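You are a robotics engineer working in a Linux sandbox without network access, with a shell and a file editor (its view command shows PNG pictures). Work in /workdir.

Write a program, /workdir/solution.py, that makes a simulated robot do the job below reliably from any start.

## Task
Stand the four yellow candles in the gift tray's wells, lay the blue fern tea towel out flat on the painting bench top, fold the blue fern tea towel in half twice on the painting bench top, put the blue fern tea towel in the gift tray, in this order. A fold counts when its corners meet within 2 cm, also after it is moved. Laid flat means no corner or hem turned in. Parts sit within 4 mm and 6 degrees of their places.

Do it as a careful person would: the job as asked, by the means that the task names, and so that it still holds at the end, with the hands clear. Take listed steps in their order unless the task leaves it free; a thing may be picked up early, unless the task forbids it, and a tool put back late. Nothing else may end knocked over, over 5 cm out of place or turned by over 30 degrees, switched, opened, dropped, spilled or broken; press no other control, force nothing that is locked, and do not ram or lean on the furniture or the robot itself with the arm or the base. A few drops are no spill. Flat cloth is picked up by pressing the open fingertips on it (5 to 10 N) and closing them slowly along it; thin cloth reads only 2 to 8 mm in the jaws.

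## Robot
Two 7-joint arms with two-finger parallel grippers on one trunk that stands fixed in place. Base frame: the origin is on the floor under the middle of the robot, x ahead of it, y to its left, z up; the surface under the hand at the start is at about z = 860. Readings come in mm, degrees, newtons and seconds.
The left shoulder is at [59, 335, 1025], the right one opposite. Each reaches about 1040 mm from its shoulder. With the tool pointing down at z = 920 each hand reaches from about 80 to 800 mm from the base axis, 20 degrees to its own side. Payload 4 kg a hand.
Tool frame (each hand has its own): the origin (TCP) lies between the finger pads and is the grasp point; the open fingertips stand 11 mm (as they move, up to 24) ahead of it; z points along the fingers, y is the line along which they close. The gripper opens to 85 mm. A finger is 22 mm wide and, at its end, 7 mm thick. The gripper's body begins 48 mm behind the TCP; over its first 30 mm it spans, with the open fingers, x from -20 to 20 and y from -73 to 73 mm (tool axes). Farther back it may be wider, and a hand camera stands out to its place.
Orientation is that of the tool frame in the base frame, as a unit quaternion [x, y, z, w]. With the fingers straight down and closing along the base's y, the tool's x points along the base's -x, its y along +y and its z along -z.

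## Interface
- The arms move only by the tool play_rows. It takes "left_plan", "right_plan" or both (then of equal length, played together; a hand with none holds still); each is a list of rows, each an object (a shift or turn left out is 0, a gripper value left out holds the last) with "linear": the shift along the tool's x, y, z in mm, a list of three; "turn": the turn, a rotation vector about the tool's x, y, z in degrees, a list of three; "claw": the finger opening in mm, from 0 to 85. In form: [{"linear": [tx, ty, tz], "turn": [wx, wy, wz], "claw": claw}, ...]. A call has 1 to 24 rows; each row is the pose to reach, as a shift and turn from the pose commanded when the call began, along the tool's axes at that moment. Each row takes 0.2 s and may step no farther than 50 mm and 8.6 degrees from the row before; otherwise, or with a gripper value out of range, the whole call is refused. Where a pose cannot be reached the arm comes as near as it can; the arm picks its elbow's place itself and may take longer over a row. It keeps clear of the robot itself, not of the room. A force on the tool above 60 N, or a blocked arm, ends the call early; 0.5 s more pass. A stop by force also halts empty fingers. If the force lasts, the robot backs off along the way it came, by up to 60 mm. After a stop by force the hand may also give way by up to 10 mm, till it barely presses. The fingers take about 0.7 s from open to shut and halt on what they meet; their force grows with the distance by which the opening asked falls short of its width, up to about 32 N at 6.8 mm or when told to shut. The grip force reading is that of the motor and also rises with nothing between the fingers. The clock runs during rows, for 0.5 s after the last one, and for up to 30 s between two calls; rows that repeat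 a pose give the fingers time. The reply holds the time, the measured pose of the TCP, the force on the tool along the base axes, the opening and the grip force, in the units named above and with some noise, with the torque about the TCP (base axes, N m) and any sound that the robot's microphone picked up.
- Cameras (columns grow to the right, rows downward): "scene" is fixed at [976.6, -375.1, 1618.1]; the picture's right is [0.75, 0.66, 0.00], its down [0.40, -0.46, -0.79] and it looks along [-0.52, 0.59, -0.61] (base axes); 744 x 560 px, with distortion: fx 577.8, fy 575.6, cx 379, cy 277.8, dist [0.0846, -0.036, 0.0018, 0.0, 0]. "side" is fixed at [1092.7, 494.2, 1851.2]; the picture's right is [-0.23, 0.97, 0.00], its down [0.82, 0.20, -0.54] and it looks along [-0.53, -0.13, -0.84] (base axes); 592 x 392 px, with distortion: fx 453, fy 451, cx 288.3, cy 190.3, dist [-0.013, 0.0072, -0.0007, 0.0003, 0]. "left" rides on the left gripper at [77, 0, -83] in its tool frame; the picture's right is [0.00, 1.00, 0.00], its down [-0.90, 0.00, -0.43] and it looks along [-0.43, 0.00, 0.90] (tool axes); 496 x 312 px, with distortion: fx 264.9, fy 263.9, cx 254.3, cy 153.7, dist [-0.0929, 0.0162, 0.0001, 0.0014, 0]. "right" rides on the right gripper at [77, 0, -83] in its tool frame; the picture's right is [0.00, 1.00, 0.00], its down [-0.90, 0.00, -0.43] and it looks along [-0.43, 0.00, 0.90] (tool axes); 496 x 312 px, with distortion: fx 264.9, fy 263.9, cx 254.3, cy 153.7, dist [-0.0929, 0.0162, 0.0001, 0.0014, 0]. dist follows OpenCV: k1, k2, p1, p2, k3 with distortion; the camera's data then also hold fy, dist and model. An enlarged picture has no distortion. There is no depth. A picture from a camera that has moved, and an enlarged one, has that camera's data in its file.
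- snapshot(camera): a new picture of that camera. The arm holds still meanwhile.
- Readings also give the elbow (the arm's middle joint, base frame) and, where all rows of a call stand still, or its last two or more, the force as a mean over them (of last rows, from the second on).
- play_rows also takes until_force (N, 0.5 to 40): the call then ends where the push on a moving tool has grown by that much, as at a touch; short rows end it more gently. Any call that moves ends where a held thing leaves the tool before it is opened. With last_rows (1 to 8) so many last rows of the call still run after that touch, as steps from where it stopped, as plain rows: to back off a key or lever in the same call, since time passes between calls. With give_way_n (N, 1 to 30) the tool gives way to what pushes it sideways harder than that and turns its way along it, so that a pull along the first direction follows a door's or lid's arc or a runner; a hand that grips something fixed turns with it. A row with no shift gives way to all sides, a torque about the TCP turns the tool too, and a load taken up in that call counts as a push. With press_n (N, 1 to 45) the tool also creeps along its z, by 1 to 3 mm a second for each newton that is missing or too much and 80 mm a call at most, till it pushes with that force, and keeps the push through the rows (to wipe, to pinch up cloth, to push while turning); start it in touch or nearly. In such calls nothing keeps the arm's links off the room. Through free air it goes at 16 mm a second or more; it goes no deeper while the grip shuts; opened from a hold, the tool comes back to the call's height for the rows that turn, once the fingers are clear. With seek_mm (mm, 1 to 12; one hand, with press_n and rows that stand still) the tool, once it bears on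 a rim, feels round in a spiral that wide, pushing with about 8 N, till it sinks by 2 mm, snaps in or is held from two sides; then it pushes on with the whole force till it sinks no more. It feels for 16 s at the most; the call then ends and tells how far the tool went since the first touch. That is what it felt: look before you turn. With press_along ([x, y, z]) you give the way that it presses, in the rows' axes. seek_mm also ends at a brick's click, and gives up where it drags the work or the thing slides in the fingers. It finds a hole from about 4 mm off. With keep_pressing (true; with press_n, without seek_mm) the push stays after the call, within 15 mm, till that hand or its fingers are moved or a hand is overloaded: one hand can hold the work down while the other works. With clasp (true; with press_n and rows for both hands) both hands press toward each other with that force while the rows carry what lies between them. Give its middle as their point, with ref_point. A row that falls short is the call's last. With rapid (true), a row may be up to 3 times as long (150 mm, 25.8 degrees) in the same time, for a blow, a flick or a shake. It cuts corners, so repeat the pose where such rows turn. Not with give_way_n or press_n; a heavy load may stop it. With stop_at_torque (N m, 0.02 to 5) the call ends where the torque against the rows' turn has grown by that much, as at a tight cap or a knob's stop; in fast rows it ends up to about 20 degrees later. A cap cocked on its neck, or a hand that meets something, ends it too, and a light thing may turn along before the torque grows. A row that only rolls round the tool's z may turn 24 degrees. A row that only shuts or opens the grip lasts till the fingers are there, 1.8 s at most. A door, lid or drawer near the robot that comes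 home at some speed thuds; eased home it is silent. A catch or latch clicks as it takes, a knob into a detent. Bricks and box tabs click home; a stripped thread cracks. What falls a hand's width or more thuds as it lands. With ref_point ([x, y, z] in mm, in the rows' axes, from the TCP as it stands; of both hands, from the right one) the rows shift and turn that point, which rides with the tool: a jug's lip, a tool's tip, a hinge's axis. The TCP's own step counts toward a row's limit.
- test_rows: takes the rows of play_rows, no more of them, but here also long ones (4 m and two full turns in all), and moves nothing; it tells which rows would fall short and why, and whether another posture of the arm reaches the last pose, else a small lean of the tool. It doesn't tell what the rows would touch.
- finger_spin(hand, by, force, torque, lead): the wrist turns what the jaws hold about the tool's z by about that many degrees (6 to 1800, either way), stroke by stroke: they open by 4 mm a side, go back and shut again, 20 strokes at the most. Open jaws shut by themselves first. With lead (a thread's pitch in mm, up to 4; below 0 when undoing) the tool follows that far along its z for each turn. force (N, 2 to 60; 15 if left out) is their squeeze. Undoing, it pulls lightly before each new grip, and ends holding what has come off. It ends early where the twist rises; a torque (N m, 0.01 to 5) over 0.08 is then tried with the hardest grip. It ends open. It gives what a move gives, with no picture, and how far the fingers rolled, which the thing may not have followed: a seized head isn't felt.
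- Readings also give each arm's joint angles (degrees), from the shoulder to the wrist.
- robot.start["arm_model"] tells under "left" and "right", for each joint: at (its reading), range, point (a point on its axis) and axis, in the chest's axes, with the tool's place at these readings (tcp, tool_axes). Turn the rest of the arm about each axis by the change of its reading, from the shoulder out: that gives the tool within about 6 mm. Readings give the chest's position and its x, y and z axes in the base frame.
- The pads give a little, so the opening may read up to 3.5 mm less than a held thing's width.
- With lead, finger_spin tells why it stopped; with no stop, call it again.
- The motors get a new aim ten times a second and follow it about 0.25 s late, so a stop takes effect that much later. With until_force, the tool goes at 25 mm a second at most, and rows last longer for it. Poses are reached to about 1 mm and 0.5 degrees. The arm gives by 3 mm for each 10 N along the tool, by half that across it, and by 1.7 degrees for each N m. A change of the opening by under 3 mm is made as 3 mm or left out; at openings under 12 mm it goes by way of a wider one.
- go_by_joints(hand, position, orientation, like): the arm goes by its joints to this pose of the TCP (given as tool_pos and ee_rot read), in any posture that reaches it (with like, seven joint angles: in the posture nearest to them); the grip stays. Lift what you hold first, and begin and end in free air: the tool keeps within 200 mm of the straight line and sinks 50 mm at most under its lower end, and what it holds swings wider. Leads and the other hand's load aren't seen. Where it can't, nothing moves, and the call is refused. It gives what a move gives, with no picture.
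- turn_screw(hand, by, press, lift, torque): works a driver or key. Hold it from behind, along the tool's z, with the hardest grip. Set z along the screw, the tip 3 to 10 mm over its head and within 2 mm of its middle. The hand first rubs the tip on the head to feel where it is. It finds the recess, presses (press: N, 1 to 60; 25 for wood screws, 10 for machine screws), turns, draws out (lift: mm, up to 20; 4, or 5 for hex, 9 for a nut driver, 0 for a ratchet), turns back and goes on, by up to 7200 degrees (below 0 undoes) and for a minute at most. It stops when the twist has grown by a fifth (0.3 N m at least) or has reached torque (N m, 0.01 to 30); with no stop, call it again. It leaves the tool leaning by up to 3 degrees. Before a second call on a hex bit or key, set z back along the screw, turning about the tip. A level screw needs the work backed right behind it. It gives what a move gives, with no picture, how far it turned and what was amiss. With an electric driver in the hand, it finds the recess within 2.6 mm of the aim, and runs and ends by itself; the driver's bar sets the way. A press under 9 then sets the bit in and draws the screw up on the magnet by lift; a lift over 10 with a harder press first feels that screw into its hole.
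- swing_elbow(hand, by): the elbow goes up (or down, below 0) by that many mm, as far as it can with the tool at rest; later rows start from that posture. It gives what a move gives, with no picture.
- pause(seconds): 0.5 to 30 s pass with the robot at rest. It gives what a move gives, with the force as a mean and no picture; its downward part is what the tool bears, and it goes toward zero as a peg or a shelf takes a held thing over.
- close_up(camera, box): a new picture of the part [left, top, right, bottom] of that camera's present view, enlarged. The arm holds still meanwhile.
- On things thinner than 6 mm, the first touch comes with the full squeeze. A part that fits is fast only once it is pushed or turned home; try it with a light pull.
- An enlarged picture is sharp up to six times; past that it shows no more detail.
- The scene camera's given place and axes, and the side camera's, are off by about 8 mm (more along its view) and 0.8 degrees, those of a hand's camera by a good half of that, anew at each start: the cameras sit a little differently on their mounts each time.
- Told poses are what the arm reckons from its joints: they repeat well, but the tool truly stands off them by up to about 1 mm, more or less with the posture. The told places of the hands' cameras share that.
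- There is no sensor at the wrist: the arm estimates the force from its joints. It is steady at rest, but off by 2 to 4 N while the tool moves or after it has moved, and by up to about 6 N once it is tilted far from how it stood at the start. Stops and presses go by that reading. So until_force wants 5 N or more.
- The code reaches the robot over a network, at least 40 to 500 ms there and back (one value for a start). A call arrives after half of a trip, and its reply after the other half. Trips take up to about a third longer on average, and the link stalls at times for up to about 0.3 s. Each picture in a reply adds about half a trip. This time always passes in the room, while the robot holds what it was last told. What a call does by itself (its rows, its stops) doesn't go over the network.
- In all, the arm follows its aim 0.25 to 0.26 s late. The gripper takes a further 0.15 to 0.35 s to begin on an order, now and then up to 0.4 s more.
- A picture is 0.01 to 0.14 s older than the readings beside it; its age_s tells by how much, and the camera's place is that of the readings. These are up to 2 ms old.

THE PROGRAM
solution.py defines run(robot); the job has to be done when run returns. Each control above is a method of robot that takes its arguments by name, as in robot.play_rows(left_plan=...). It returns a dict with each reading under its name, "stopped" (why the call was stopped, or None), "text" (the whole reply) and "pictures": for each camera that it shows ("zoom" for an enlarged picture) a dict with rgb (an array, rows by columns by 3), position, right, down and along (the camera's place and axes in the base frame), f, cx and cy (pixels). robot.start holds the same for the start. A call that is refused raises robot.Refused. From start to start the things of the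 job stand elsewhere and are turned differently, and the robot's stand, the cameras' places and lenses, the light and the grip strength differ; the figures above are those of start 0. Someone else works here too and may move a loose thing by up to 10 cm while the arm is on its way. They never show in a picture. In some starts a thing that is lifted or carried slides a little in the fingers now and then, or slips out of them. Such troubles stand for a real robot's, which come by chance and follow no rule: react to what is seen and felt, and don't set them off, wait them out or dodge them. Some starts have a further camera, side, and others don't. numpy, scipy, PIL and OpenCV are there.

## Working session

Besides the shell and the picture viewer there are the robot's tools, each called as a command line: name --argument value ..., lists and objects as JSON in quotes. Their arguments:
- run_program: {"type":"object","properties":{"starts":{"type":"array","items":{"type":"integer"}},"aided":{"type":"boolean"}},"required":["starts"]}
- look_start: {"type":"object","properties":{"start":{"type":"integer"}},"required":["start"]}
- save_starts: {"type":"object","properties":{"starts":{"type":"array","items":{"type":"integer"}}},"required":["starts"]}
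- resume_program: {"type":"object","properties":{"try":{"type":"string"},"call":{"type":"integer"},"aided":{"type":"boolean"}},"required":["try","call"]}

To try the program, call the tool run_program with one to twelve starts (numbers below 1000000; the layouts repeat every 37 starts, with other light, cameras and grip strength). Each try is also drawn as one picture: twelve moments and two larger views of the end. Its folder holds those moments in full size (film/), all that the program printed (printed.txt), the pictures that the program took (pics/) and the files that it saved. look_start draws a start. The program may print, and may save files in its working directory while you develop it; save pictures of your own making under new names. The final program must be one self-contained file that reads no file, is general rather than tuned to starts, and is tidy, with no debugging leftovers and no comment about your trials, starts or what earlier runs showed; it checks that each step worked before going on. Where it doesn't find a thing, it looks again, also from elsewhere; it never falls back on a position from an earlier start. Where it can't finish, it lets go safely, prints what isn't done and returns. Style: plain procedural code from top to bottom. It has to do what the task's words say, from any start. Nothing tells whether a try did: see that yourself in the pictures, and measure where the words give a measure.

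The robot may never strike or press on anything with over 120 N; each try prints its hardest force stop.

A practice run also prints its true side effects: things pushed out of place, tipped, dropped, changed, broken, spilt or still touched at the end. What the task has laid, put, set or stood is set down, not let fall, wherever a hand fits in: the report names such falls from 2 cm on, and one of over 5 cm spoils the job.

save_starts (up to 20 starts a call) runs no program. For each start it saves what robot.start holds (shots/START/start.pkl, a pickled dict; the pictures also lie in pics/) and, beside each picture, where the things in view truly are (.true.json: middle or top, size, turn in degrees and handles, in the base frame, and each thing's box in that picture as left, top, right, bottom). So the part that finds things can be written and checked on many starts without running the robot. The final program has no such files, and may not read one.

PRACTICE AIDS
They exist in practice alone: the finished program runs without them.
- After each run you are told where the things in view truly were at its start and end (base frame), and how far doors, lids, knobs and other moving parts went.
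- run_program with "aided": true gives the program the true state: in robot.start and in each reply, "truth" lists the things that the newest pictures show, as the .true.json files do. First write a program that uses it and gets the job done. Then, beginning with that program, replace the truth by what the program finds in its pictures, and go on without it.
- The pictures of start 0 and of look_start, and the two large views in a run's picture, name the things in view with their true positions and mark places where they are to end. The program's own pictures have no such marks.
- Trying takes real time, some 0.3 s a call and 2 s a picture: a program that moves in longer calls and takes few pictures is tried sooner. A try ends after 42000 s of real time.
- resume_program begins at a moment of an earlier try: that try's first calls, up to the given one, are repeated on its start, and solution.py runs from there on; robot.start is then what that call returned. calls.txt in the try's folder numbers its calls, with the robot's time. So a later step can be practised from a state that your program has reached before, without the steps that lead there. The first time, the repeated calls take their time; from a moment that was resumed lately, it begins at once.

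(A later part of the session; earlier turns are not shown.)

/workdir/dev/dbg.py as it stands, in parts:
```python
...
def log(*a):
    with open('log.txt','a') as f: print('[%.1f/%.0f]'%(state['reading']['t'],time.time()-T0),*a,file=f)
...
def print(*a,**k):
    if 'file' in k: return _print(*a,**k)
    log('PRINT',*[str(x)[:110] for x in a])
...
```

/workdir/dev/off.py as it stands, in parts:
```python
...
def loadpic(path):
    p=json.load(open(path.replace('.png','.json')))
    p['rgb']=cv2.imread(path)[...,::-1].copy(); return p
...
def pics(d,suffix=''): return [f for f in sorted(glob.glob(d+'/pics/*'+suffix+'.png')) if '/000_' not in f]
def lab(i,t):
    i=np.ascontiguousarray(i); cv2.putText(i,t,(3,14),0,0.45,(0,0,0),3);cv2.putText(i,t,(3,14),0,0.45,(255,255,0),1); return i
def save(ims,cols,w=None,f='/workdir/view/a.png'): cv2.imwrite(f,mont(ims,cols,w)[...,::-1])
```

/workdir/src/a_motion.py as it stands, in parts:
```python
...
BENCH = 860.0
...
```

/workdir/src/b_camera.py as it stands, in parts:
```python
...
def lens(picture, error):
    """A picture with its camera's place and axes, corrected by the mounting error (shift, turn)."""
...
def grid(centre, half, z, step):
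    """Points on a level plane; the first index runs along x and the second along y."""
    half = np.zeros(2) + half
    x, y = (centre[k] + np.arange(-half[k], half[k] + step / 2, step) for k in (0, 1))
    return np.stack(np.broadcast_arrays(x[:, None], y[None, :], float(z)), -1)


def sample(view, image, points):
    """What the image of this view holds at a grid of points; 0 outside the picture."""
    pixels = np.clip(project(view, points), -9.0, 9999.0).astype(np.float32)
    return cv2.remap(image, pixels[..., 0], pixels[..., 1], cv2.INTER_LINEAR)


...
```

```bash
cd /workdir && cat dev/k5.py dev/dbg.py dev/e9.py dev/build.sh dev/lg.sh dev/seq.py dev/zm.py dev/off.py; ls runs | tail -40
```

```text
exec(open('/workdir/dev/seq.py').read().split("if __name__")[0])
def mk(d):
    L=open(d+'/log.txt').read(); err=np.array(ast.literal_eval(re.findall(r'mounting_error -> (\[.*\])',L)[-1]))
    pl=np.array(ast.literal_eval(re.search(r'room (\[.*\])',L).group(1)))
    return err,pl
def crossed(towel,a,b):
    way=unit(b['place']-a['place']); inward=along(heading(way)+90); inward*=np.sign(inward@(a['short']+b['short']))
    off=towel['points']-a['place']; u,v=off@way,off@inward
    band=(u>45)&(u<np.linalg.norm(b['place']-a['place'])-45)&(v>0)&(v<16)
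    return (band&towel['white']).sum()*STEP**2
for spec in sys.argv[1:]:
    d,idx=spec.split(':'); d='/workdir/runs/024_start'+d; err,pl=mk(d)
    state['edge']=pl[0]-160; state['place']=pl; state['missed']=[]
    ks=looks(d); fs=pics(d,'_zoom')[-len(ks):]
    for i in map(int,idx.split(',')):
        v=lens(loadpic(fs[i]),err); H,W=v['rgb'].shape[:2]; c=on_plane(v,[[W/2,H/2]],BENCH)[0][:2]
        t=towel_map(v,c,(260,300)); cs=towel_corners(t); q=np.array(ks[i]['q'])[:,:2]
        name=lambda c:(lambda dd:str(dd.argmin()) if dd.min()<40 else '?')(np.linalg.norm(q-c['place'],axis=1))
        lg=[x['place'] for x in pointed_tips(t)]
        out={}
        for a,b,doubt in hem_pairs(t,[c for c in cs if c['score']>.6],lg):
            L=np.linalg.norm(a['place']-b['place'])
            if 255<L<465 and doubt<65:
                k=''.join(sorted(name(a)+name(b)))
                if doubt<out.get(k,(99,))[0]: out[k]=(round(doubt),round(L),round(crossed(t,a,b)))
        print(spec[:2],i,'%.2f'%t['open'],out)

import time
STARTS={(356, 410, 1201): 0, (373, -49, 1204): 1, (342, 158, 1208): 2, (390, 449, 1128): 3, (408, 476, 1140): 4, (344, 150, 1204): 5, (417, 194, 1164): 6, (414, 199, 1158): 7, (416, 196, 1108): 8, (385, 252, 1168): 9, (361, 105, 1165): 10, (271, 609, 1189): 11, (386, 250, 1155): 12, (432, 157, 1141): 13, (356, 292, 1175): 14, (325, 435, 1208): 15, (370, 70, 1182): 16, (391, 242, 1142): 17, (401, 226, 1145): 18, (357, 118, 1157): 19, (376, 264, 1151): 20, (352, 296, 1201): 21, (433, 154, 1114): 22, (387, 247, 1187): 23, (296, 589, 1198): 24, (367, 82, 1176): 25, (342, 422, 1199): 26, (335, 546, 1154): 27, (354, 128, 1196): 28, (332, 177, 1213): 29, (454, 432, 1127): 30, (411, 486, 1161): 31, (444, 313, 1112): 32, (366, 279, 1212): 33, (420, 187, 1160): 34, (334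, 174, 1194): 35, (309, 214, 1210): 36}
T0=time.time()
def which(robot):
    p=np.array(robot.start['left_tool_pos'])
    return STARTS[min(STARTS,key=lambda k:np.linalg.norm(p-k))]
def log(*a):
    with open('log.txt','a') as f: print('[%.1f/%.0f]'%(state['reading']['t'],time.time()-T0),*a,file=f)
def brief(tag,hs=HANDS):
    log(tag,*["| %s %s F%s gap %.1f gf %.1f"%(h[0],pose_of(h)[0].round(1).tolist(),reading(h,'force').tolist(),reading(h,'finger_gap'),reading(h,'grasp_force')) for h in hs])
_keep=keep
def keep(r):
    if r.get('truth'):
        for t in r['truth']:
            if 'votive' not in t['name']: state.setdefault('truth',{})[t['name']+('_top' if 'top' in t else '')]=t
        state['truth_all']=r['truth']
    r=_keep(r)
    if r.get('stopped') and 'as was asked' not in r['stopped']: log('STOP',r['stopped'][:90])
    return r
def snap(robot,c): return keep(robot.snapshot(camera=c))['pictures'][c]
def tw(): return state['truth']['blue fern tea towel']
def tcorners(robot,cam='scene'):
    if cam: snap(robot,cam)
    t=tw(); log('corners',np.array(t['own_corners'],int).tolist(),'open',t['lies_open'],'top',t['top_z']); return np.array(t['own_corners'])
def zoom(robot,P,cam='side',half=50):
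    p=robot.start['pictures'][cam]
    d=np.array(P,float)-p['position']; z=d@p['along']; u=p['f']*(d@p['right'])/z+p['cx']; v=p['f']*(d@p['down'])/z+p['cy']
    H,W=p['rgb'].shape[:2]; hv=half*H/W
    u=np.clip(u,half,W-half);v=np.clip(v,hv,H-hv)
    return keep(robot.close_up(camera=cam,box=[int(u-half),int(v-hv),int(u+half),int(v+hv)]))['pictures']['zoom']
def fmt(x):
    if isinstance(x,np.ndarray): return str(np.round(x,2 if np.abs(x).max(initial=0)<=1.01 else 1).tolist()) if x.size<=16 else '<%s>'%(x.shape,)
    if isinstance(x,(float,np.floating)): return '%.2f'%x
    if isinstance(x,dict): return '{'+','.join('%s:%s'%(k,fmt(v)) for k,v in x.items())+'}' if 'rgb' not in x else 'view'
    if isinstance(x,(list,tuple)): return '('+','.join(fmt(v) for v in x[:8])+')'
    if callable(x) or hasattr(x,'play_rows'): return ''
    return str(x)
def trace(*names,args=False,hands=False):
    for n in names:
        def mk(n,f):
            def w(*a,**k):
                r=f(*a,**k)
                log(n,*([fmt(list(a)),fmt(k)] if args else []),'->',fmt(r))
                if hands:
                    hs=[h for h in HANDS if any(isinstance(x,(str,list,tuple,dict)) and (h==x if isinstance(x,str) else any(isinstance(y,str) and y==h for y in x)) for x in a)]
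                    brief('   ',hs)
                return r
            return w
        globals()[n]=mk(n,globals()[n])
_move=move
def move(robot,paths,*a,**k):
    try: return _move(robot,paths,*a,**k)
    except Setback as e:
        if 'fell' in str(e): log('SHORT',fmt(paths)); brief('  '); log(state['reading']['text'][:400].replace('\n',' '))
        raise
_print=print
def print(*a,**k):
    if 'file' in k: return _print(*a,**k)
    log('PRINT',*[str(x)[:110] for x in a])
def tcandles(tag='true'):
    log(tag,[(c['centre'],c['tilt']) for c in state.get('truth_all',[]) if 'votive' in c['name']])
trace('mounting_error','outline_box','corner_near')
def gs(tag,hs): log(tag,*['%s z%.0f gap %.1f gf %.0f'%(h[0],pose_of(h)[0][2]-860,reading(h,'finger_gap'),reading(h,'grasp_force')) for h in hs])
_pinch=pinch
def pinch(robot,holds,*a):
    log('pinch',fmt({h:v[:2] for h,v in holds.items()}))
    try: _pinch(robot,holds,*a)
    finally: gs('  shut',holds)
_ph=press_hems
def press_hems(robot,ways,*a):
    log('  tips',fmt({h:pose_of(h)[0][:2] for h in ways})); _ph(robot,ways,*a)
_look=look_at_towel
def look_at_towel(robot,hand,near,*a,**k):
    t=_look(robot,hand,near,*a,**k)
    log('SEE area %.3f'%t['open']); tcorners(robot,None)
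    return t
_tc=towel_corners
def towel_corners(t):
    r=_tc(t); log('  seen',[(c['place'].round().astype(int).tolist(),round(c['score'],2)) for c in r if c['score']>.45]); return r
_sm=smooth
def smooth(robot,pair): log('smooth',fmt([c['place'] for c in pair])); _sm(robot,pair)
_mv=move
def move(robot,paths,*a,**k):
    r=_mv(robot,paths,*a,**k)
    if 'until_force' in k and len(paths)==2: gs('  taut %s W %.0f'%(r,pose_of('left')[0][1]-pose_of('right')[0][1]),HANDS)
    if k.get('within')==60. and len(list(paths.values())[0])==3: log('  lifted')
    return r
def setup(robot):
    keep(robot.start); learn_lenses(robot); unwind_wrists(robot)
    survey(robot)
    w=state['wells'].mean(0)
    state["tray side"]=unit(w-state['towel'].mean(0))
    h=state['tray hand']=min(HANDS, key=lambda hand: np.linalg.norm(w - SHOULDER[hand]))
    move(robot, {other(h): parked(other(h))})
    calibrate(robot, h, w, lambda a, b: same_wells(a, b, w), shifts=(120.0, -120.0))
    find_room(robot); log('room',fmt(state['place']))
def rest(robot):
    h=state['towel hand']
    for k in range(2):
        flat=lay_flat(robot)
        try: log('FOLD1'); near,way=fold_lengthwise(robot,*flat); break
        except Setback as e: print(e); abandon(robot)
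    else: return
    for name,step,dist,level in (('FOLD2',fold_across,400.,BENCH+3),('TRAY',put_in_tray,300.,BENCH+5)):
        for k in range(2):
            t=look_at_towel(robot,h,near,dist,level); box=outline_box(t,way)
            try: log(name); near,way=step(robot,t,*box); break
            except Setback as e: print(e); abandon(robot)
        else: return
    box=outline_box(look_at_towel(robot,state['tray hand'],near,330.,TRAY_FLOOR+6),way)
def run(robot):
    global VAR,CARRY_END
    VAR=which(robot); CARRY_END=1. if VAR%4<2 else -1.
    n=[0]; _fc=spread_corners
    def fc(*a):
        r=_fc(*a); n[0]+=1
        if r is None and n[0]>=9: raise GiveUp('enough')
        return r
    globals()['spread_corners']=fc
    try:
        setup(robot)
        rest(robot)
    except (GiveUp,Setback) as e: print(e)
cd /workdir; cat src/[a-y]*.py dev/dbg.py dev/$1.py > solution.py; python3 -c "import solution"
#!/bin/sh
# compact log view: lg.sh run_dir [pattern]
grep -vE "${2:-^$}" $1/log.txt | sed -E 's/^\[([0-9]+)\.[0-9]\/[0-9]+\]/\1/; s/\.0([],) ])/\1/g; s/, /,/g' | cut -c1-${3:-170}
# seq.py run_dir... : plan views of every towel look with true corners (digits) and next pinch points
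exec(open('/workdir/dev/off.py').read())
import re,ast
def looks(d):
    L=open(d+'/log.txt').read().split('\n'); out=[]
    for l in L:
        if ' SEE ' in l: out.append({'t':l[1:l.index('.')],'pinch':[],'note':''})
        elif out and ' corners ' in l and 'Q' not in out[-1]:
            out[-1]['Q']=ast.literal_eval(l[l.index('[[' ):l.index(']]')+2]); out[-1]['open']=l.split('open ')[1].split()[0]
        elif out and ' pinch ' in l:
            out[-1]['pinch']+=[(h,float(x),float(y),float(a)) for h,x,y,a in re.findall(r'(left|right):\(\[([-\d.]+), ([-\d.]+)\],([-\d.]+)',l)]
        elif out and 'PRINT' in l: out[-1]['note']+=l.split(':')[-1][:24]
    return out
def plan(f,k,half=(200,260),step=1.7,err=np.zeros(6)):
    v=lens(loadpic(f),err); H,W=v['rgb'].shape[:2]
    c=on_plane(v,[[W/2,H/2]],BENCH)[0]; P=grid(c,half,BENCH+2,step)
    im=np.ascontiguousarray(sample(v,v['rgb'],P)[::-1,::-1]); H,W=im.shape[:2]
    px=lambda p:(int(W-1-(p[1]-P[0,0,1])/step),int(H-1-(p[0]-P[0,0,0])/step))
    for i,q in enumerate(k.get('Q',[])): cv2.putText(im,str(i),tuple(np.add(px(q),(-4,4)).tolist()),0,0.45,(255,60,60),2)
    for h,x,y,a in k['pinch']:
        p=np.array([x,y]); cv2.line(im,px(p-20*along(a+90)),px(p+20*along(a+90)),(0,255,0) if h=='left' else (255,0,255),2)
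    return lab(im,'%s t%s %s %s'%(f.split('/')[-3][9:],k['t'],k.get('open'),k['note']))
if __name__=='__main__':
    rows=[]; n=int(os.environ.get('N',6)); a=int(os.environ.get('A',0)); step=float(os.environ.get('STEPMM',1.9))
    for d in sys.argv[1:]:
        ks=looks(d); fs=pics(d,'_zoom')[-len(ks):] if not os.path.exists(d+'/zooms.txt') else [d+'/pics/%s_zoom.png'%x for x in open(d+'/zooms.txt').read().split()]
        r=[plan(f,k,step=step) for f,k in list(zip(fs,ks))[a:a+n]]
        rows+=r+[np.zeros((10,10,3),np.uint8)]*(n-len(r))
    save(rows,n)
import sys,glob,cv2,numpy as np
# zm.py cols width run[:slice] ... : montage of the zoom pictures of runs
cols,W=int(sys.argv[1]),int(sys.argv[2]); ims=[]
for a in sys.argv[3:]:
    r,_,sl=a.partition('@'); d=glob.glob('/workdir/runs/%s*'%r)[0]
    fs=sorted(glob.glob(d+'/pics/*zoom*.png'))
    if sl: fs=eval('fs[%s]'%sl) if ':' in sl else [fs[int(i)] for i in sl.split(',')]
    for f in fs:
        im=cv2.imread(f); H=int(W*.72); s=min(W/im.shape[1],H/im.shape[0]); im=cv2.resize(im,None,fx=s,fy=s,interpolation=cv2.INTER_AREA)
        c=np.zeros((H,W,3),np.uint8); c[:im.shape[0],:im.shape[1]]=im[:H,:W]
        cv2.putText(c,r[-7:]+' '+f.split('/')[-1][:3],(2,12),0,.4,(0,255,255),1); ims.append(c)
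while len(ims)%cols: ims.append(ims[0]*0)
cv2.imwrite('/workdir/view/a.png',np.vstack([np.hstack(ims[i:i+cols]) for i in range(0,len(ims),cols)]))
import sys; sys.path.insert(0,"/workdir/dev")
import glob,json,sys,os,numpy as np,cv2
src=''.join(open(f).read() for f in sorted(glob.glob('/workdir/src/[a-y]*.py')))
exec(compile(src,'src','exec'),globals())
def loadpic(path):
    p=json.load(open(path.replace('.png','.json')))
    p['rgb']=cv2.imread(path)[...,::-1].copy(); return p
from mont import mont
def pics(d,suffix=''): return [f for f in sorted(glob.glob(d+'/pics/*'+suffix+'.png')) if '/000_' not in f]
def lab(i,t):
    i=np.ascontiguousarray(i); cv2.putText(i,t,(3,14),0,0.45,(0,0,0),3);cv2.putText(i,t,(3,14),0,0.45,(255,255,0),1); return i
def save(ims,cols,w=None,f='/workdir/view/a.png'): cv2.imwrite(f,mont(ims,cols,w)[...,::-1])
013_start34
014_start11
014_start13
014_start17
014_start21
014_start23
014_start25
014_start27
014_start31
015_start25
016_start17
017_start17
018_start17
019_start17
020_start25
021_start25
022_start25
023_start25
024_start11
024_start13
024_start17
024_start21
024_start23
024_start24
024_start25
024_start27
024_start31
024_start32
024_start34
025_start25
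026_start25
027_start25
028_start25
029_start25
030_start25
031_start25
032_start0
033_start25
034_start27
035_start27
```

```bash
cd /workdir && cat dev/xlib.py dev/x5.py dev/k4.py; cat dev/queue.txt
```

```text
import fcntl,os
def pop():
    with open('/workdir/dev/queue.txt','r+') as f:
        fcntl.flock(f,fcntl.LOCK_EX); L=f.read().strip().split('\n'); f.seek(0); f.truncate(); f.write('\n'.join(L[1:])+'\n')
    return L[0]
def gs(tag,hs): log(tag,*['%s z%.1f F%.0f gap %.1f gf %.0f'%(h[0],pose_of(h)[0][2]-860,reading(h,'force')[2],reading(h,'finger_gap'),reading(h,'grasp_force')) for h in hs])
def resume(robot):
    keep(robot.start)
    robot.start.setdefault('pictures',{})
    for c in ('left','right','scene'): robot.start['pictures'][c]=snap(robot,c)
    learn_lenses(robot); state['edge']=tb()[0]-440; state['finger row']={h:190 for h in HANDS}
    X,Y=tb()[:2]; state['missed']=[]; state['tray side']=np.array([0,1.,0]); state['tray hand']='left'; state['towel hand']='right'
    state['wells']=np.array([[X-295+k*58.5,Y+27,RACK] for k in (-1.5,-.5,.5,1.5)])
    tray=Y+27; apart=np.clip(tray,347,627); state['place']=np.array([state['edge']+160,tray-apart]); state['room']={1.:min(apart-200,330),-1.:-280.}
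def tb(): return state['truth']['painting bench top_top']['top']
def Q(robot,tag=None):
    snap(robot,'scene'); q=np.array(tw()['own_corners'],float)
    if tag: log(tag,q.astype(int).tolist(),'top',tw()['top_z'],'spread %.0f'%max(np.linalg.norm(a-b) for a,b in combinations(q,2)))
    return q
def up(robot,hs,z): move(robot,{h:to(at(pose_of(h)[0],860+z)) for h in hs},speed=150.)
def run(robot):
    line=pop(); resume(robot); log('EXP',line)
    try: exec(line,globals(),{'robot':robot})
    except (Setback,GiveUp) as e: print(e)
exec(open('/workdir/dev/xlib.py').read())
def see(robot,tag,tips):
    Q(robot,tag)
    for h in HANDS: close_up(robot,h,at(tips[h]+[5,15*SIDE[h]],870),48.)
def rel(robot,*strokes):
    tips={h:pose_of(h)[0][:2] for h in HANDS}; w=np.array([1.,0.])
    grip(robot,HANDS,50.)
    move(robot,{h:to(at(tips[h],BENCH+38)) for h in HANDS})
    grip(robot,HANDS,0.)
    for k,paths in enumerate(strokes):
        move(robot,{h:[to(at(tips[h]+a*w+[0,SIDE[h]*5*k],BENCH+z)) for a,z in ((p[0][0],34),*p)] for h,p in zip(HANDS,paths)},speed=70.)
        if k==len(strokes)-1: keep(robot.play_rows(**{h+'_plan':[{}]*5 for h in HANDS},press_n=8.))
        up(robot,HANDS,38); see(robot,'stroked',tips)
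A=((-30,11),(5,11),(18,8)); B=((-32,7),(-12,8),(0,16),(12,16),(24,8)); C=((-8,9),(14,8),(26,5))
exec(open('/workdir/dev/seq.py').read().split("if __name__")[0])
class R: pass
def mk(d):
    L=open(d+'/log.txt').read(); err=np.array(ast.literal_eval(re.findall(r'mounting_error -> (\[.*\])',L)[-1]))
    pl=np.array(ast.literal_eval(re.search(r'room (\[.*\])',L).group(1)))
    return err,pl
ims=[]
for spec in sys.argv[1:]:
    d,idx=spec.split(':'); d='/workdir/runs/'+d; err,pl=mk(d)
    state['edge']=pl[0]-155; state['place']=pl; state['missed']=[]; state['tray side']=np.array([0,1.,0]); state['room']={1.:147.,-1.:-280.}
    ks=looks(d); fs=pics(d,'_zoom')[-len(ks):]
    for i in (map(int,idx.split(',')) if idx else range(len(ks))):
        v=lens(loadpic(fs[i]),err); H,W=v['rgb'].shape[:2]; c=on_plane(v,[[W/2,H/2]],BENCH)[0][:2]
        t=towel_map(v,c,(260,300)); t['middle']=t['points'][t['cloth']].mean(0); cs=towel_corners(t)
        k=dict(ks[i]); p=spread_corners(t,cs); h=long_hem(t,cs,[])
        if p is not None: k['pinch']=[]; k['note']='spread %s'%[round(unevenness(x)) for x in p]
        elif h is not None: k['pinch']=[(n,*x[0][0],x[0][1]) for n,x in h.items()]; k['note']='lay'
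        else:
            got=[]; paths=[]
            pinch=lambda r,h,*a: got.append(h); move=lambda r,p,**kk: paths.append(p); grip=lambda *a:None
            e=drag(None,t,cs,[],True); k['pinch']=[(n,*x[0],x[1]) for n,x in got[0].items()]; k['note']='%s %s'%('lift' if len(list(paths[0].values())[0])==3 else 'slide',(e[0]-pl).round())
        ims.append(plan(fs[i],k,step=2.2,err=err))
save(ims,7)
```

```bash
cd /workdir && sed -i "s/ks\[i\]\['q'\]/ks[i]['Q']/" dev/k5.py && python3 dev/k5.py 13:1,2,5 17:1,2 23:1,2,3 25:1 27:1,2,3,4 21:1,2 24:1 32:1,2,3,4,5,6,7 34:1,2,3,4,5,6,7 11:1,2
```

```text
13 1 0.47 {'0?': (47, 315, 633), '02': (42, 333, 998), '1?': (42, 265, 880), '12': (27, 271, 2)}
13 2 0.56 {'12': (11, 360, 41), '1?': (29, 342, 378), '02': (57, 446, 625)}
13 5 0.81 {'03': (0, 369, 103), '02': (36, 414, 1094), '13': (39, 413, 1312), '1?': (36, 316, 83), '12': (26, 366, 92)}
17 1 0.59 {'0?': (21, 278, 269), '03': (26, 324, 722), '??': (24, 278, 16), '1?': (29, 299, 409), '3?': (45, 316, 783)}
17 2 0.79 {'03': (0, 374, 61), '3?': (35, 407, 1253), '0?': (34, 401, 1567), '??': (16, 309, 105)}
23 1 0.43 {'12': (22, 260, 27), '13': (46, 289, 581), '02': (47, 269, 233)}
23 2 0.58 {'02': (32, 322, 578), '03': (45, 302, 0), '0?': (28, 340, 14), '12': (30, 268, 0), '13': (35, 389, 533), '1?': (34, 394, 497)}
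23 3 0.77 {'12': (1, 374, 9), '02': (31, 430, 1034), '0?': (6, 369, 338), '1?': (33, 348, 528)}
25 1 0.88 {'02': (42, 441, 1525), '0?': (27, 378, 1027), '03': (26, 359, 970), '12': (0, 370, 12), '1?': (43, 348, 1080), '13': (42, 394, 869)}
27 1 0.47 {'0?': (35, 291, 533), '03': (47, 294, 475), '3?': (32, 273, 275), '??': (41, 271, 548)}
27 2 0.52 {'13': (28, 361, 506), '1?': (17, 259, 22), '3?': (29, 303, 61), '??': (46, 317, 262), '03': (46, 322, 348)}
27 3 0.54 {'03': (28, 359, 842), '12': (23, 371, 425), '13': (25, 380, 566)}
27 4 0.82 {'03': (0, 376, 47), '3?': (38, 427, 919), '2?': (1, 368, 136), '02': (41, 427, 912)}
21 1 0.57 {'02': (54, 365, 1034), '0?': (27, 278, 409), '12': (30, 297, 27), '1?': (45, 303, 541), '13': (45, 272, 619)}
21 2 0.84 {'03': (19, 341, 39), '0?': (52, 392, 1498)}
24 1 0.69 {'0?': (39, 369, 1597), '03': (19, 330, 0), '1?': (10, 314, 95), '13': (48, 396, 1755)}
32 1 0.48 {'0?': (24, 276, 148), '03': (44, 328, 1038), '13': (28, 329, 783), '1?': (37, 295, 814)}
32 2 0.49 {'03': (47, 344, 989), '0?': (22, 317, 608), '1?': (50, 293, 811)}
32 3 0.59 {'0?': (20, 332, 572), '1?': (17, 305, 97)}
32 4 0.45 {'0?': (26, 315, 442), '??': (36, 295, 283), '2?': (28, 293, 100)}
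32 5 0.39 {'02': (23, 297, 738), '0?': (37, 330, 1431)}
32 6 0.52 {'12': (34, 356, 406), '2?': (23, 383, 322), '02': (36, 454, 264), '03': (41, 367, 0)}
32 7 0.41 {'12': (22, 355, 286)}
34 1 0.67 {'02': (53, 333, 923), '03': (19, 317, 0), '13': (47, 394, 1406)}
34 2 0.52 {'12': (26, 335, 945), '0?': (37, 320, 105), '03': (22, 310, 144)}
34 3 0.41 {'12': (44, 354, 855), '2?': (37, 271, 216)}
34 4 0.40 {'2?': (29, 293, 514), '12': (31, 314, 680), '3?': (38, 268, 577), '13': (48, 260, 0)}
34 5 0.33 {'12': (47, 303, 619), '13': (30, 325, 12)}
34 6 0.35 {'0?': (47, 266, 402), '03': (34, 266, 64), '12': (31, 357, 1223), '1?': (50, 402, 923), '13': (51, 392, 761)}
34 7 0.38 {'1?': (24, 367, 1634), '??': (43, 261, 866), '13': (35, 395, 956)}
11 1 0.73 {'12': (6, 365, 386), '13': (36, 362, 1184), '1?': (49, 383, 948), '02': (44, 408, 1234), '03': (31, 312, 0), '0?': (28, 360, 872)}
11 2 0.86 {'03': (0, 376, 42), '02': (41, 434, 1041), '3?': (40, 410, 1202), '13': (38, 414, 1312), '12': (21, 371, 1277), '2?': (37, 377, 1619)}
```

```bash
cd /workdir && N=9 STEPMM=3.0 python3 dev/seq.py runs/024_start11 runs/024_start13 runs/024_start17 runs/024_start21 runs/024_start23 runs/024_start24 runs/024_start25 runs/024_start27 runs/024_start31 runs/024_start32 runs/024_start34 && python3 -c "
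import cv2; print(cv2.imread('/workdir/view/a.png').shape)"
```

```text
(1474, 1566, 3)
```

View /workdir/view/a.png

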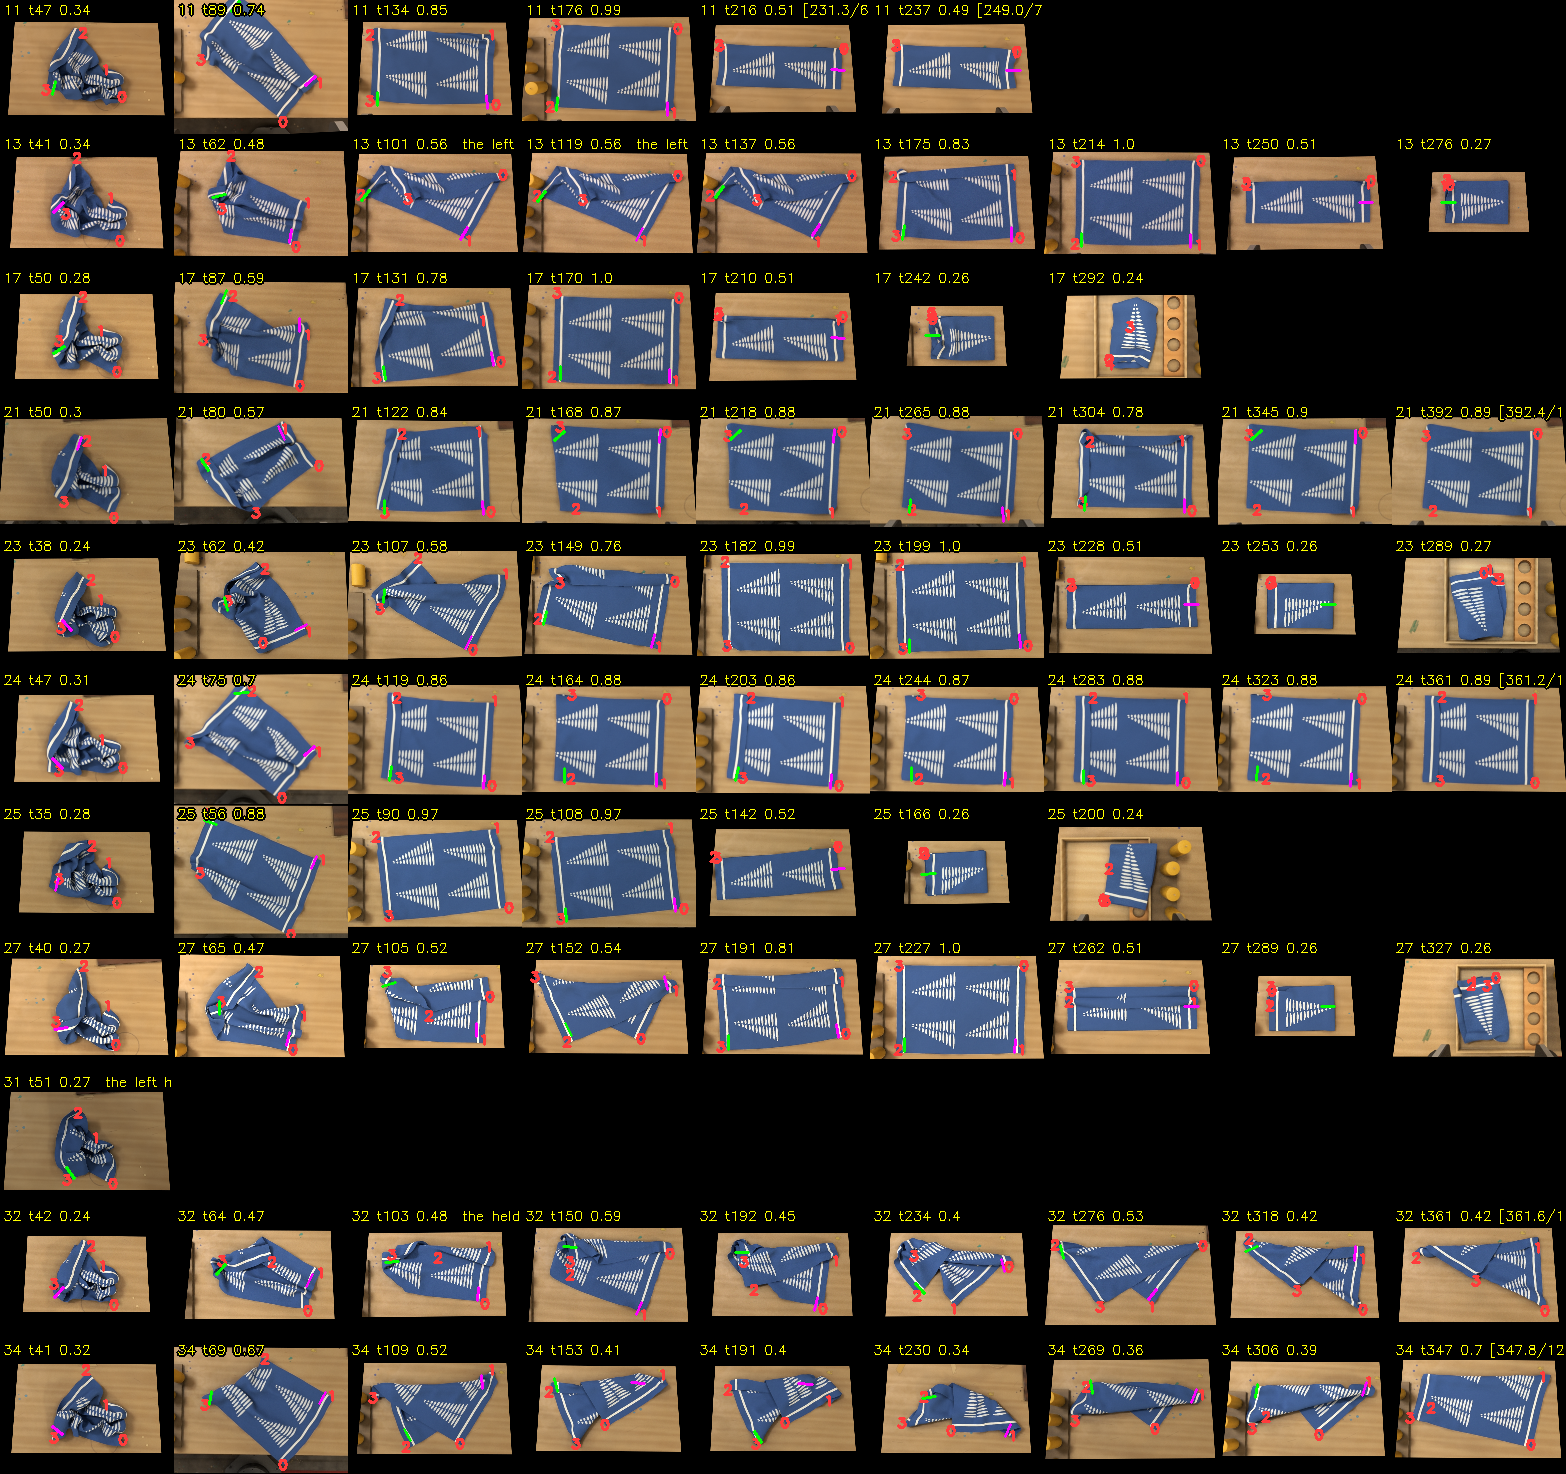

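```bash
cd /workdir && cat > dev/k6.py <<'EOF'
exec(open('/workdir/dev/seq.py').read().split("if __name__")[0])
ims=[]
for s in sys.argv[1:]:
    d='/workdir/runs/024_start'+s
    L=open(d+'/log.txt').read(); err=np.array(ast.literal_eval(re.findall(r'mounting_error -> (\[.*\])',L)[-1]))
    pl=np.array(ast.literal_eval(re.search(r'room (\[.*\])',L).group(1)))
    T=json.load(open(glob.glob('/workdir/shots/%s/**/*scene.true.json'%s,recursive=True)[0]))
    T=T if isinstance(T,list) else T.get('things',T)
    b=[t for t in T if 'bench top' in t['name'] and 'top' in t][0]
    fs=pics(d); first=[i for i,f in enumerate(fs) if 'zoom' in f][0]
    f=fs[first-2]; v=lens(loadpic(f),err); e=b['top'][0]-430
    print(s,f[-14:],b['top'],b.get('size'),'read',pl[0]-160-e,'eye',(v['origin']-[e,0,860]).round())
    P=grid([e,b['top'][1]-600],(50,200),BENCH,0.7); im=np.ascontiguousarray(sample(v,v['rgb'],P)[::-1,::-1]); H=im.shape[0]
    cv2.line(im,(0,H//2),(100,H//2),(255,0,0),1); ims.append(lab(im,s))
save(ims,2)
EOF
python3 dev/k6.py 11 13 17 21 25 27 31 34
```

```text
11 /026_right.png [790.0, 300.0, 860.0] [1880.0, 860.0] read -10.0 eye [ 132. -286.  468.]
13 /025_right.png [840.0, 200.0, 860.0] [1880.0, 860.0] read -11.100000000000023 eye [ 143. -428.  463.]
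17 /027_right.png [790.0, 300.0, 860.0] [1880.0, 860.0] read -10.600000000000023 eye [ 126. -283.  457.]
21 /027_right.png [790.0, 400.0, 860.0] [1880.0, 860.0] read -8.399999999999977 eye [ 108. -241.  462.]
25 /025_right.png [840.0, 150.0, 860.0] [1880.0, 860.0] read -9.700000000000045 eye [ 133. -462.  467.]
27 /025_right.png [890.0, 150.0, 860.0] [1880.0, 860.0] read -9.799999999999955 eye [ 120. -397.  449.]
31 /032_right.png [740.0, 650.0, 860.0] [1880.0, 860.0] read -9.899999999999977 eye [ 35. -44. 446.]
34 /025_right.png [840.0, 250.0, 860.0] [1880.0, 860.0] read -11.700000000000045 eye [ 138. -370.  461.]
```

View /workdir/view/a.png

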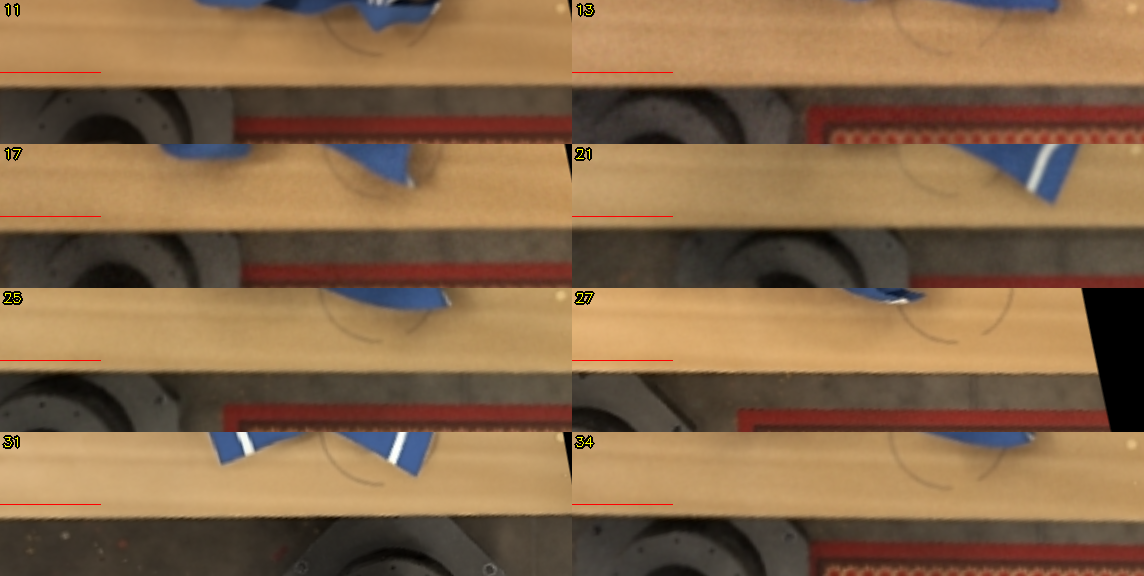

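```bash
cd /workdir && cat dev/x4.py; sh dev/lg.sh runs/033_start25 "^$" 220 | head -40; grep -n "" runs/033_start25/calls.txt | tail -42 | cut -c1-200
```

```text
exec(open('/workdir/dev/xlib.py').read())
def stroke(robot,hand,point,way,level,press=8.,path=((-30,16),(-14,11),(0,4)),yaw=None):
    yaw=min((near_yaw(hand,point,heading(way)+s) for s in (90,-90)),key=lambda y:abs(y-azimuth(hand,point)))
    if pose_of(hand)[0][2]>BENCH+60: come_to(robot,hand,on_cloth(hand,(point+path[0][0]*way,yaw,0.),100.,0.),point)
    else: move(robot,{hand:[to(at(pose_of(hand)[0],BENCH+40)),on_cloth(hand,(point+path[0][0]*way,yaw,0.),40.,0.)]})
    move(robot,{hand:[on_cloth(hand,(point+a*way,yaw,0.),level+h,0.) for a,h in path]},speed=80.)
    keep(robot.play_rows(**{hand+'_plan':[{}]*5},press_n=press)); gs('pressed',[hand]); Q(robot,'  pressed')
    up(robot,[hand],45); Q(robot,'  ironed')
def go(robot,iron=False):
    q=Q(robot,'before'); near=q[:,:2].mean(0)-[62,95]; state['edge']=tb()[0]-430
    t=look_at_towel(robot,'right',near,300.,BENCH+5); middle,axes,size=outline_box(t,[0,1.])
    if iron:
        stroke(robot,'left',middle+(size[0]/2-10)*axes[0]+(size[1]/2-13)*axes[1],axes[0],4.)
        t=look_at_towel(robot,'right',near,300.,BENCH+5); middle,axes,size=outline_box(t,[0,1.])
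    global check_unmoved; check_unmoved=lambda *a:None
    hand,end=slide_to_edge(robot,t,middle,axes,size); log('edge',hand,fmt(end))
    up(robot,[hand],100); Q(robot,'slid')
    global grip; g=grip
    def grip(robot,hs,o,**k):
        zoom(robot,pose_of(hs[0])[0],'scene',55); g(robot,hs,o,**k); gs('grip',hs); Q(robot,'  grip'); zoom(robot,pose_of(hs[0])[0],'scene',55)
    yaw=scoop(robot,hand,end); Q(robot,'hanging'); zoom(robot,pose_of(hand)[0]-[0,0,80],'scene',110)
    goal,row=put_in_tray(robot,hand,yaw); Q(robot,'left')
    look_at_towel(robot,hand,goal,330.,TRAY_FLOOR+6)
166 EXP go(robot,True)
166 before [[663,15,865],[662,4,878],[663,16,861],[661,12,863]] top 881 spread 21
178 pressed l z3.9 F8 gap 0 gf 19
178   pressed [[664,15,862],[665,6,863],[663,16,861],[662,12,861]] top 880 spread 10
180   ironed [[664,15,864],[664,6,870],[663,16,861],[662,12,863]] top 881 spread 13
205 edge left [410,-51.4]
207 slid [[374,13,849],[378,12,863],[388,12,835],[386,8,842]] top 875 spread 30
218 grip l z2 F-1 gap 4.7 gf 24
218   grip [[370,11,877],[382,12,884],[367,5,859],[371,3,863]] top 888 spread 30
222 hanging [[520,13,1157],[537,18,1151],[499,3,1148],[509,0,1144]] top 1167 spread 41
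232 grip l z27 F-1 gap 20 gf 0
232   grip [[453,362,904],[462,363,904],[446,357,888],[448,354,891]] top 913 spread 23
234 left [[442,362,876],[451,363,881],[444,361,873],[445,360,875]] top 888 spread 11
101:101 171.6 s play_rows
102:102 175.0 s play_rows
103:103 177.3 s play_rows
104:104 178.8 s play_rows
105:105 178.9 s snapshot
106:106 180.0 s play_rows
107:107 180.1 s snapshot
108:108 181.8 s play_rows
109:109 185.8 s play_rows
110:110 189.3 s play_rows
111:111 189.3 s snapshot
112:112 189.4 s close_up
113:113 193.2 s play_rows
114:114 198.1 s play_rows
115:115 199.6 s play_rows
116:116 201.0 s play_rows
117:117 205.2 s play_rows
118:118 207.2 s play_rows
119:119 207.3 s snapshot
120:120 211.3 s play_rows
121:121 214.5 s play_rows
122:122 217.1 s play_rows
123:123 217.1 s close_up
124:124 218.5 s play_rows
125:125 218.6 s snapshot
126:126 218.8 s close_up
127:127 222.2 s play_rows
128:128 222.2 s snapshot
129:129 222.3 s close_up
130:130 225.6 s play_rows
131:131 231.0 s play_rows
132:132 231.0 s close_up
133:133 232.2 s play_rows
134:134 232.2 s snapshot
135:135 232.3 s close_up
136:136 234.6 s play_rows
137:137 234.7 s snapshot
138:138 238.4 s play_rows
139:139 238.5 s snapshot
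140:140 239.4 s play_rows
141:141 239.5 s snapshot
142:142 239.6 s close_up
```

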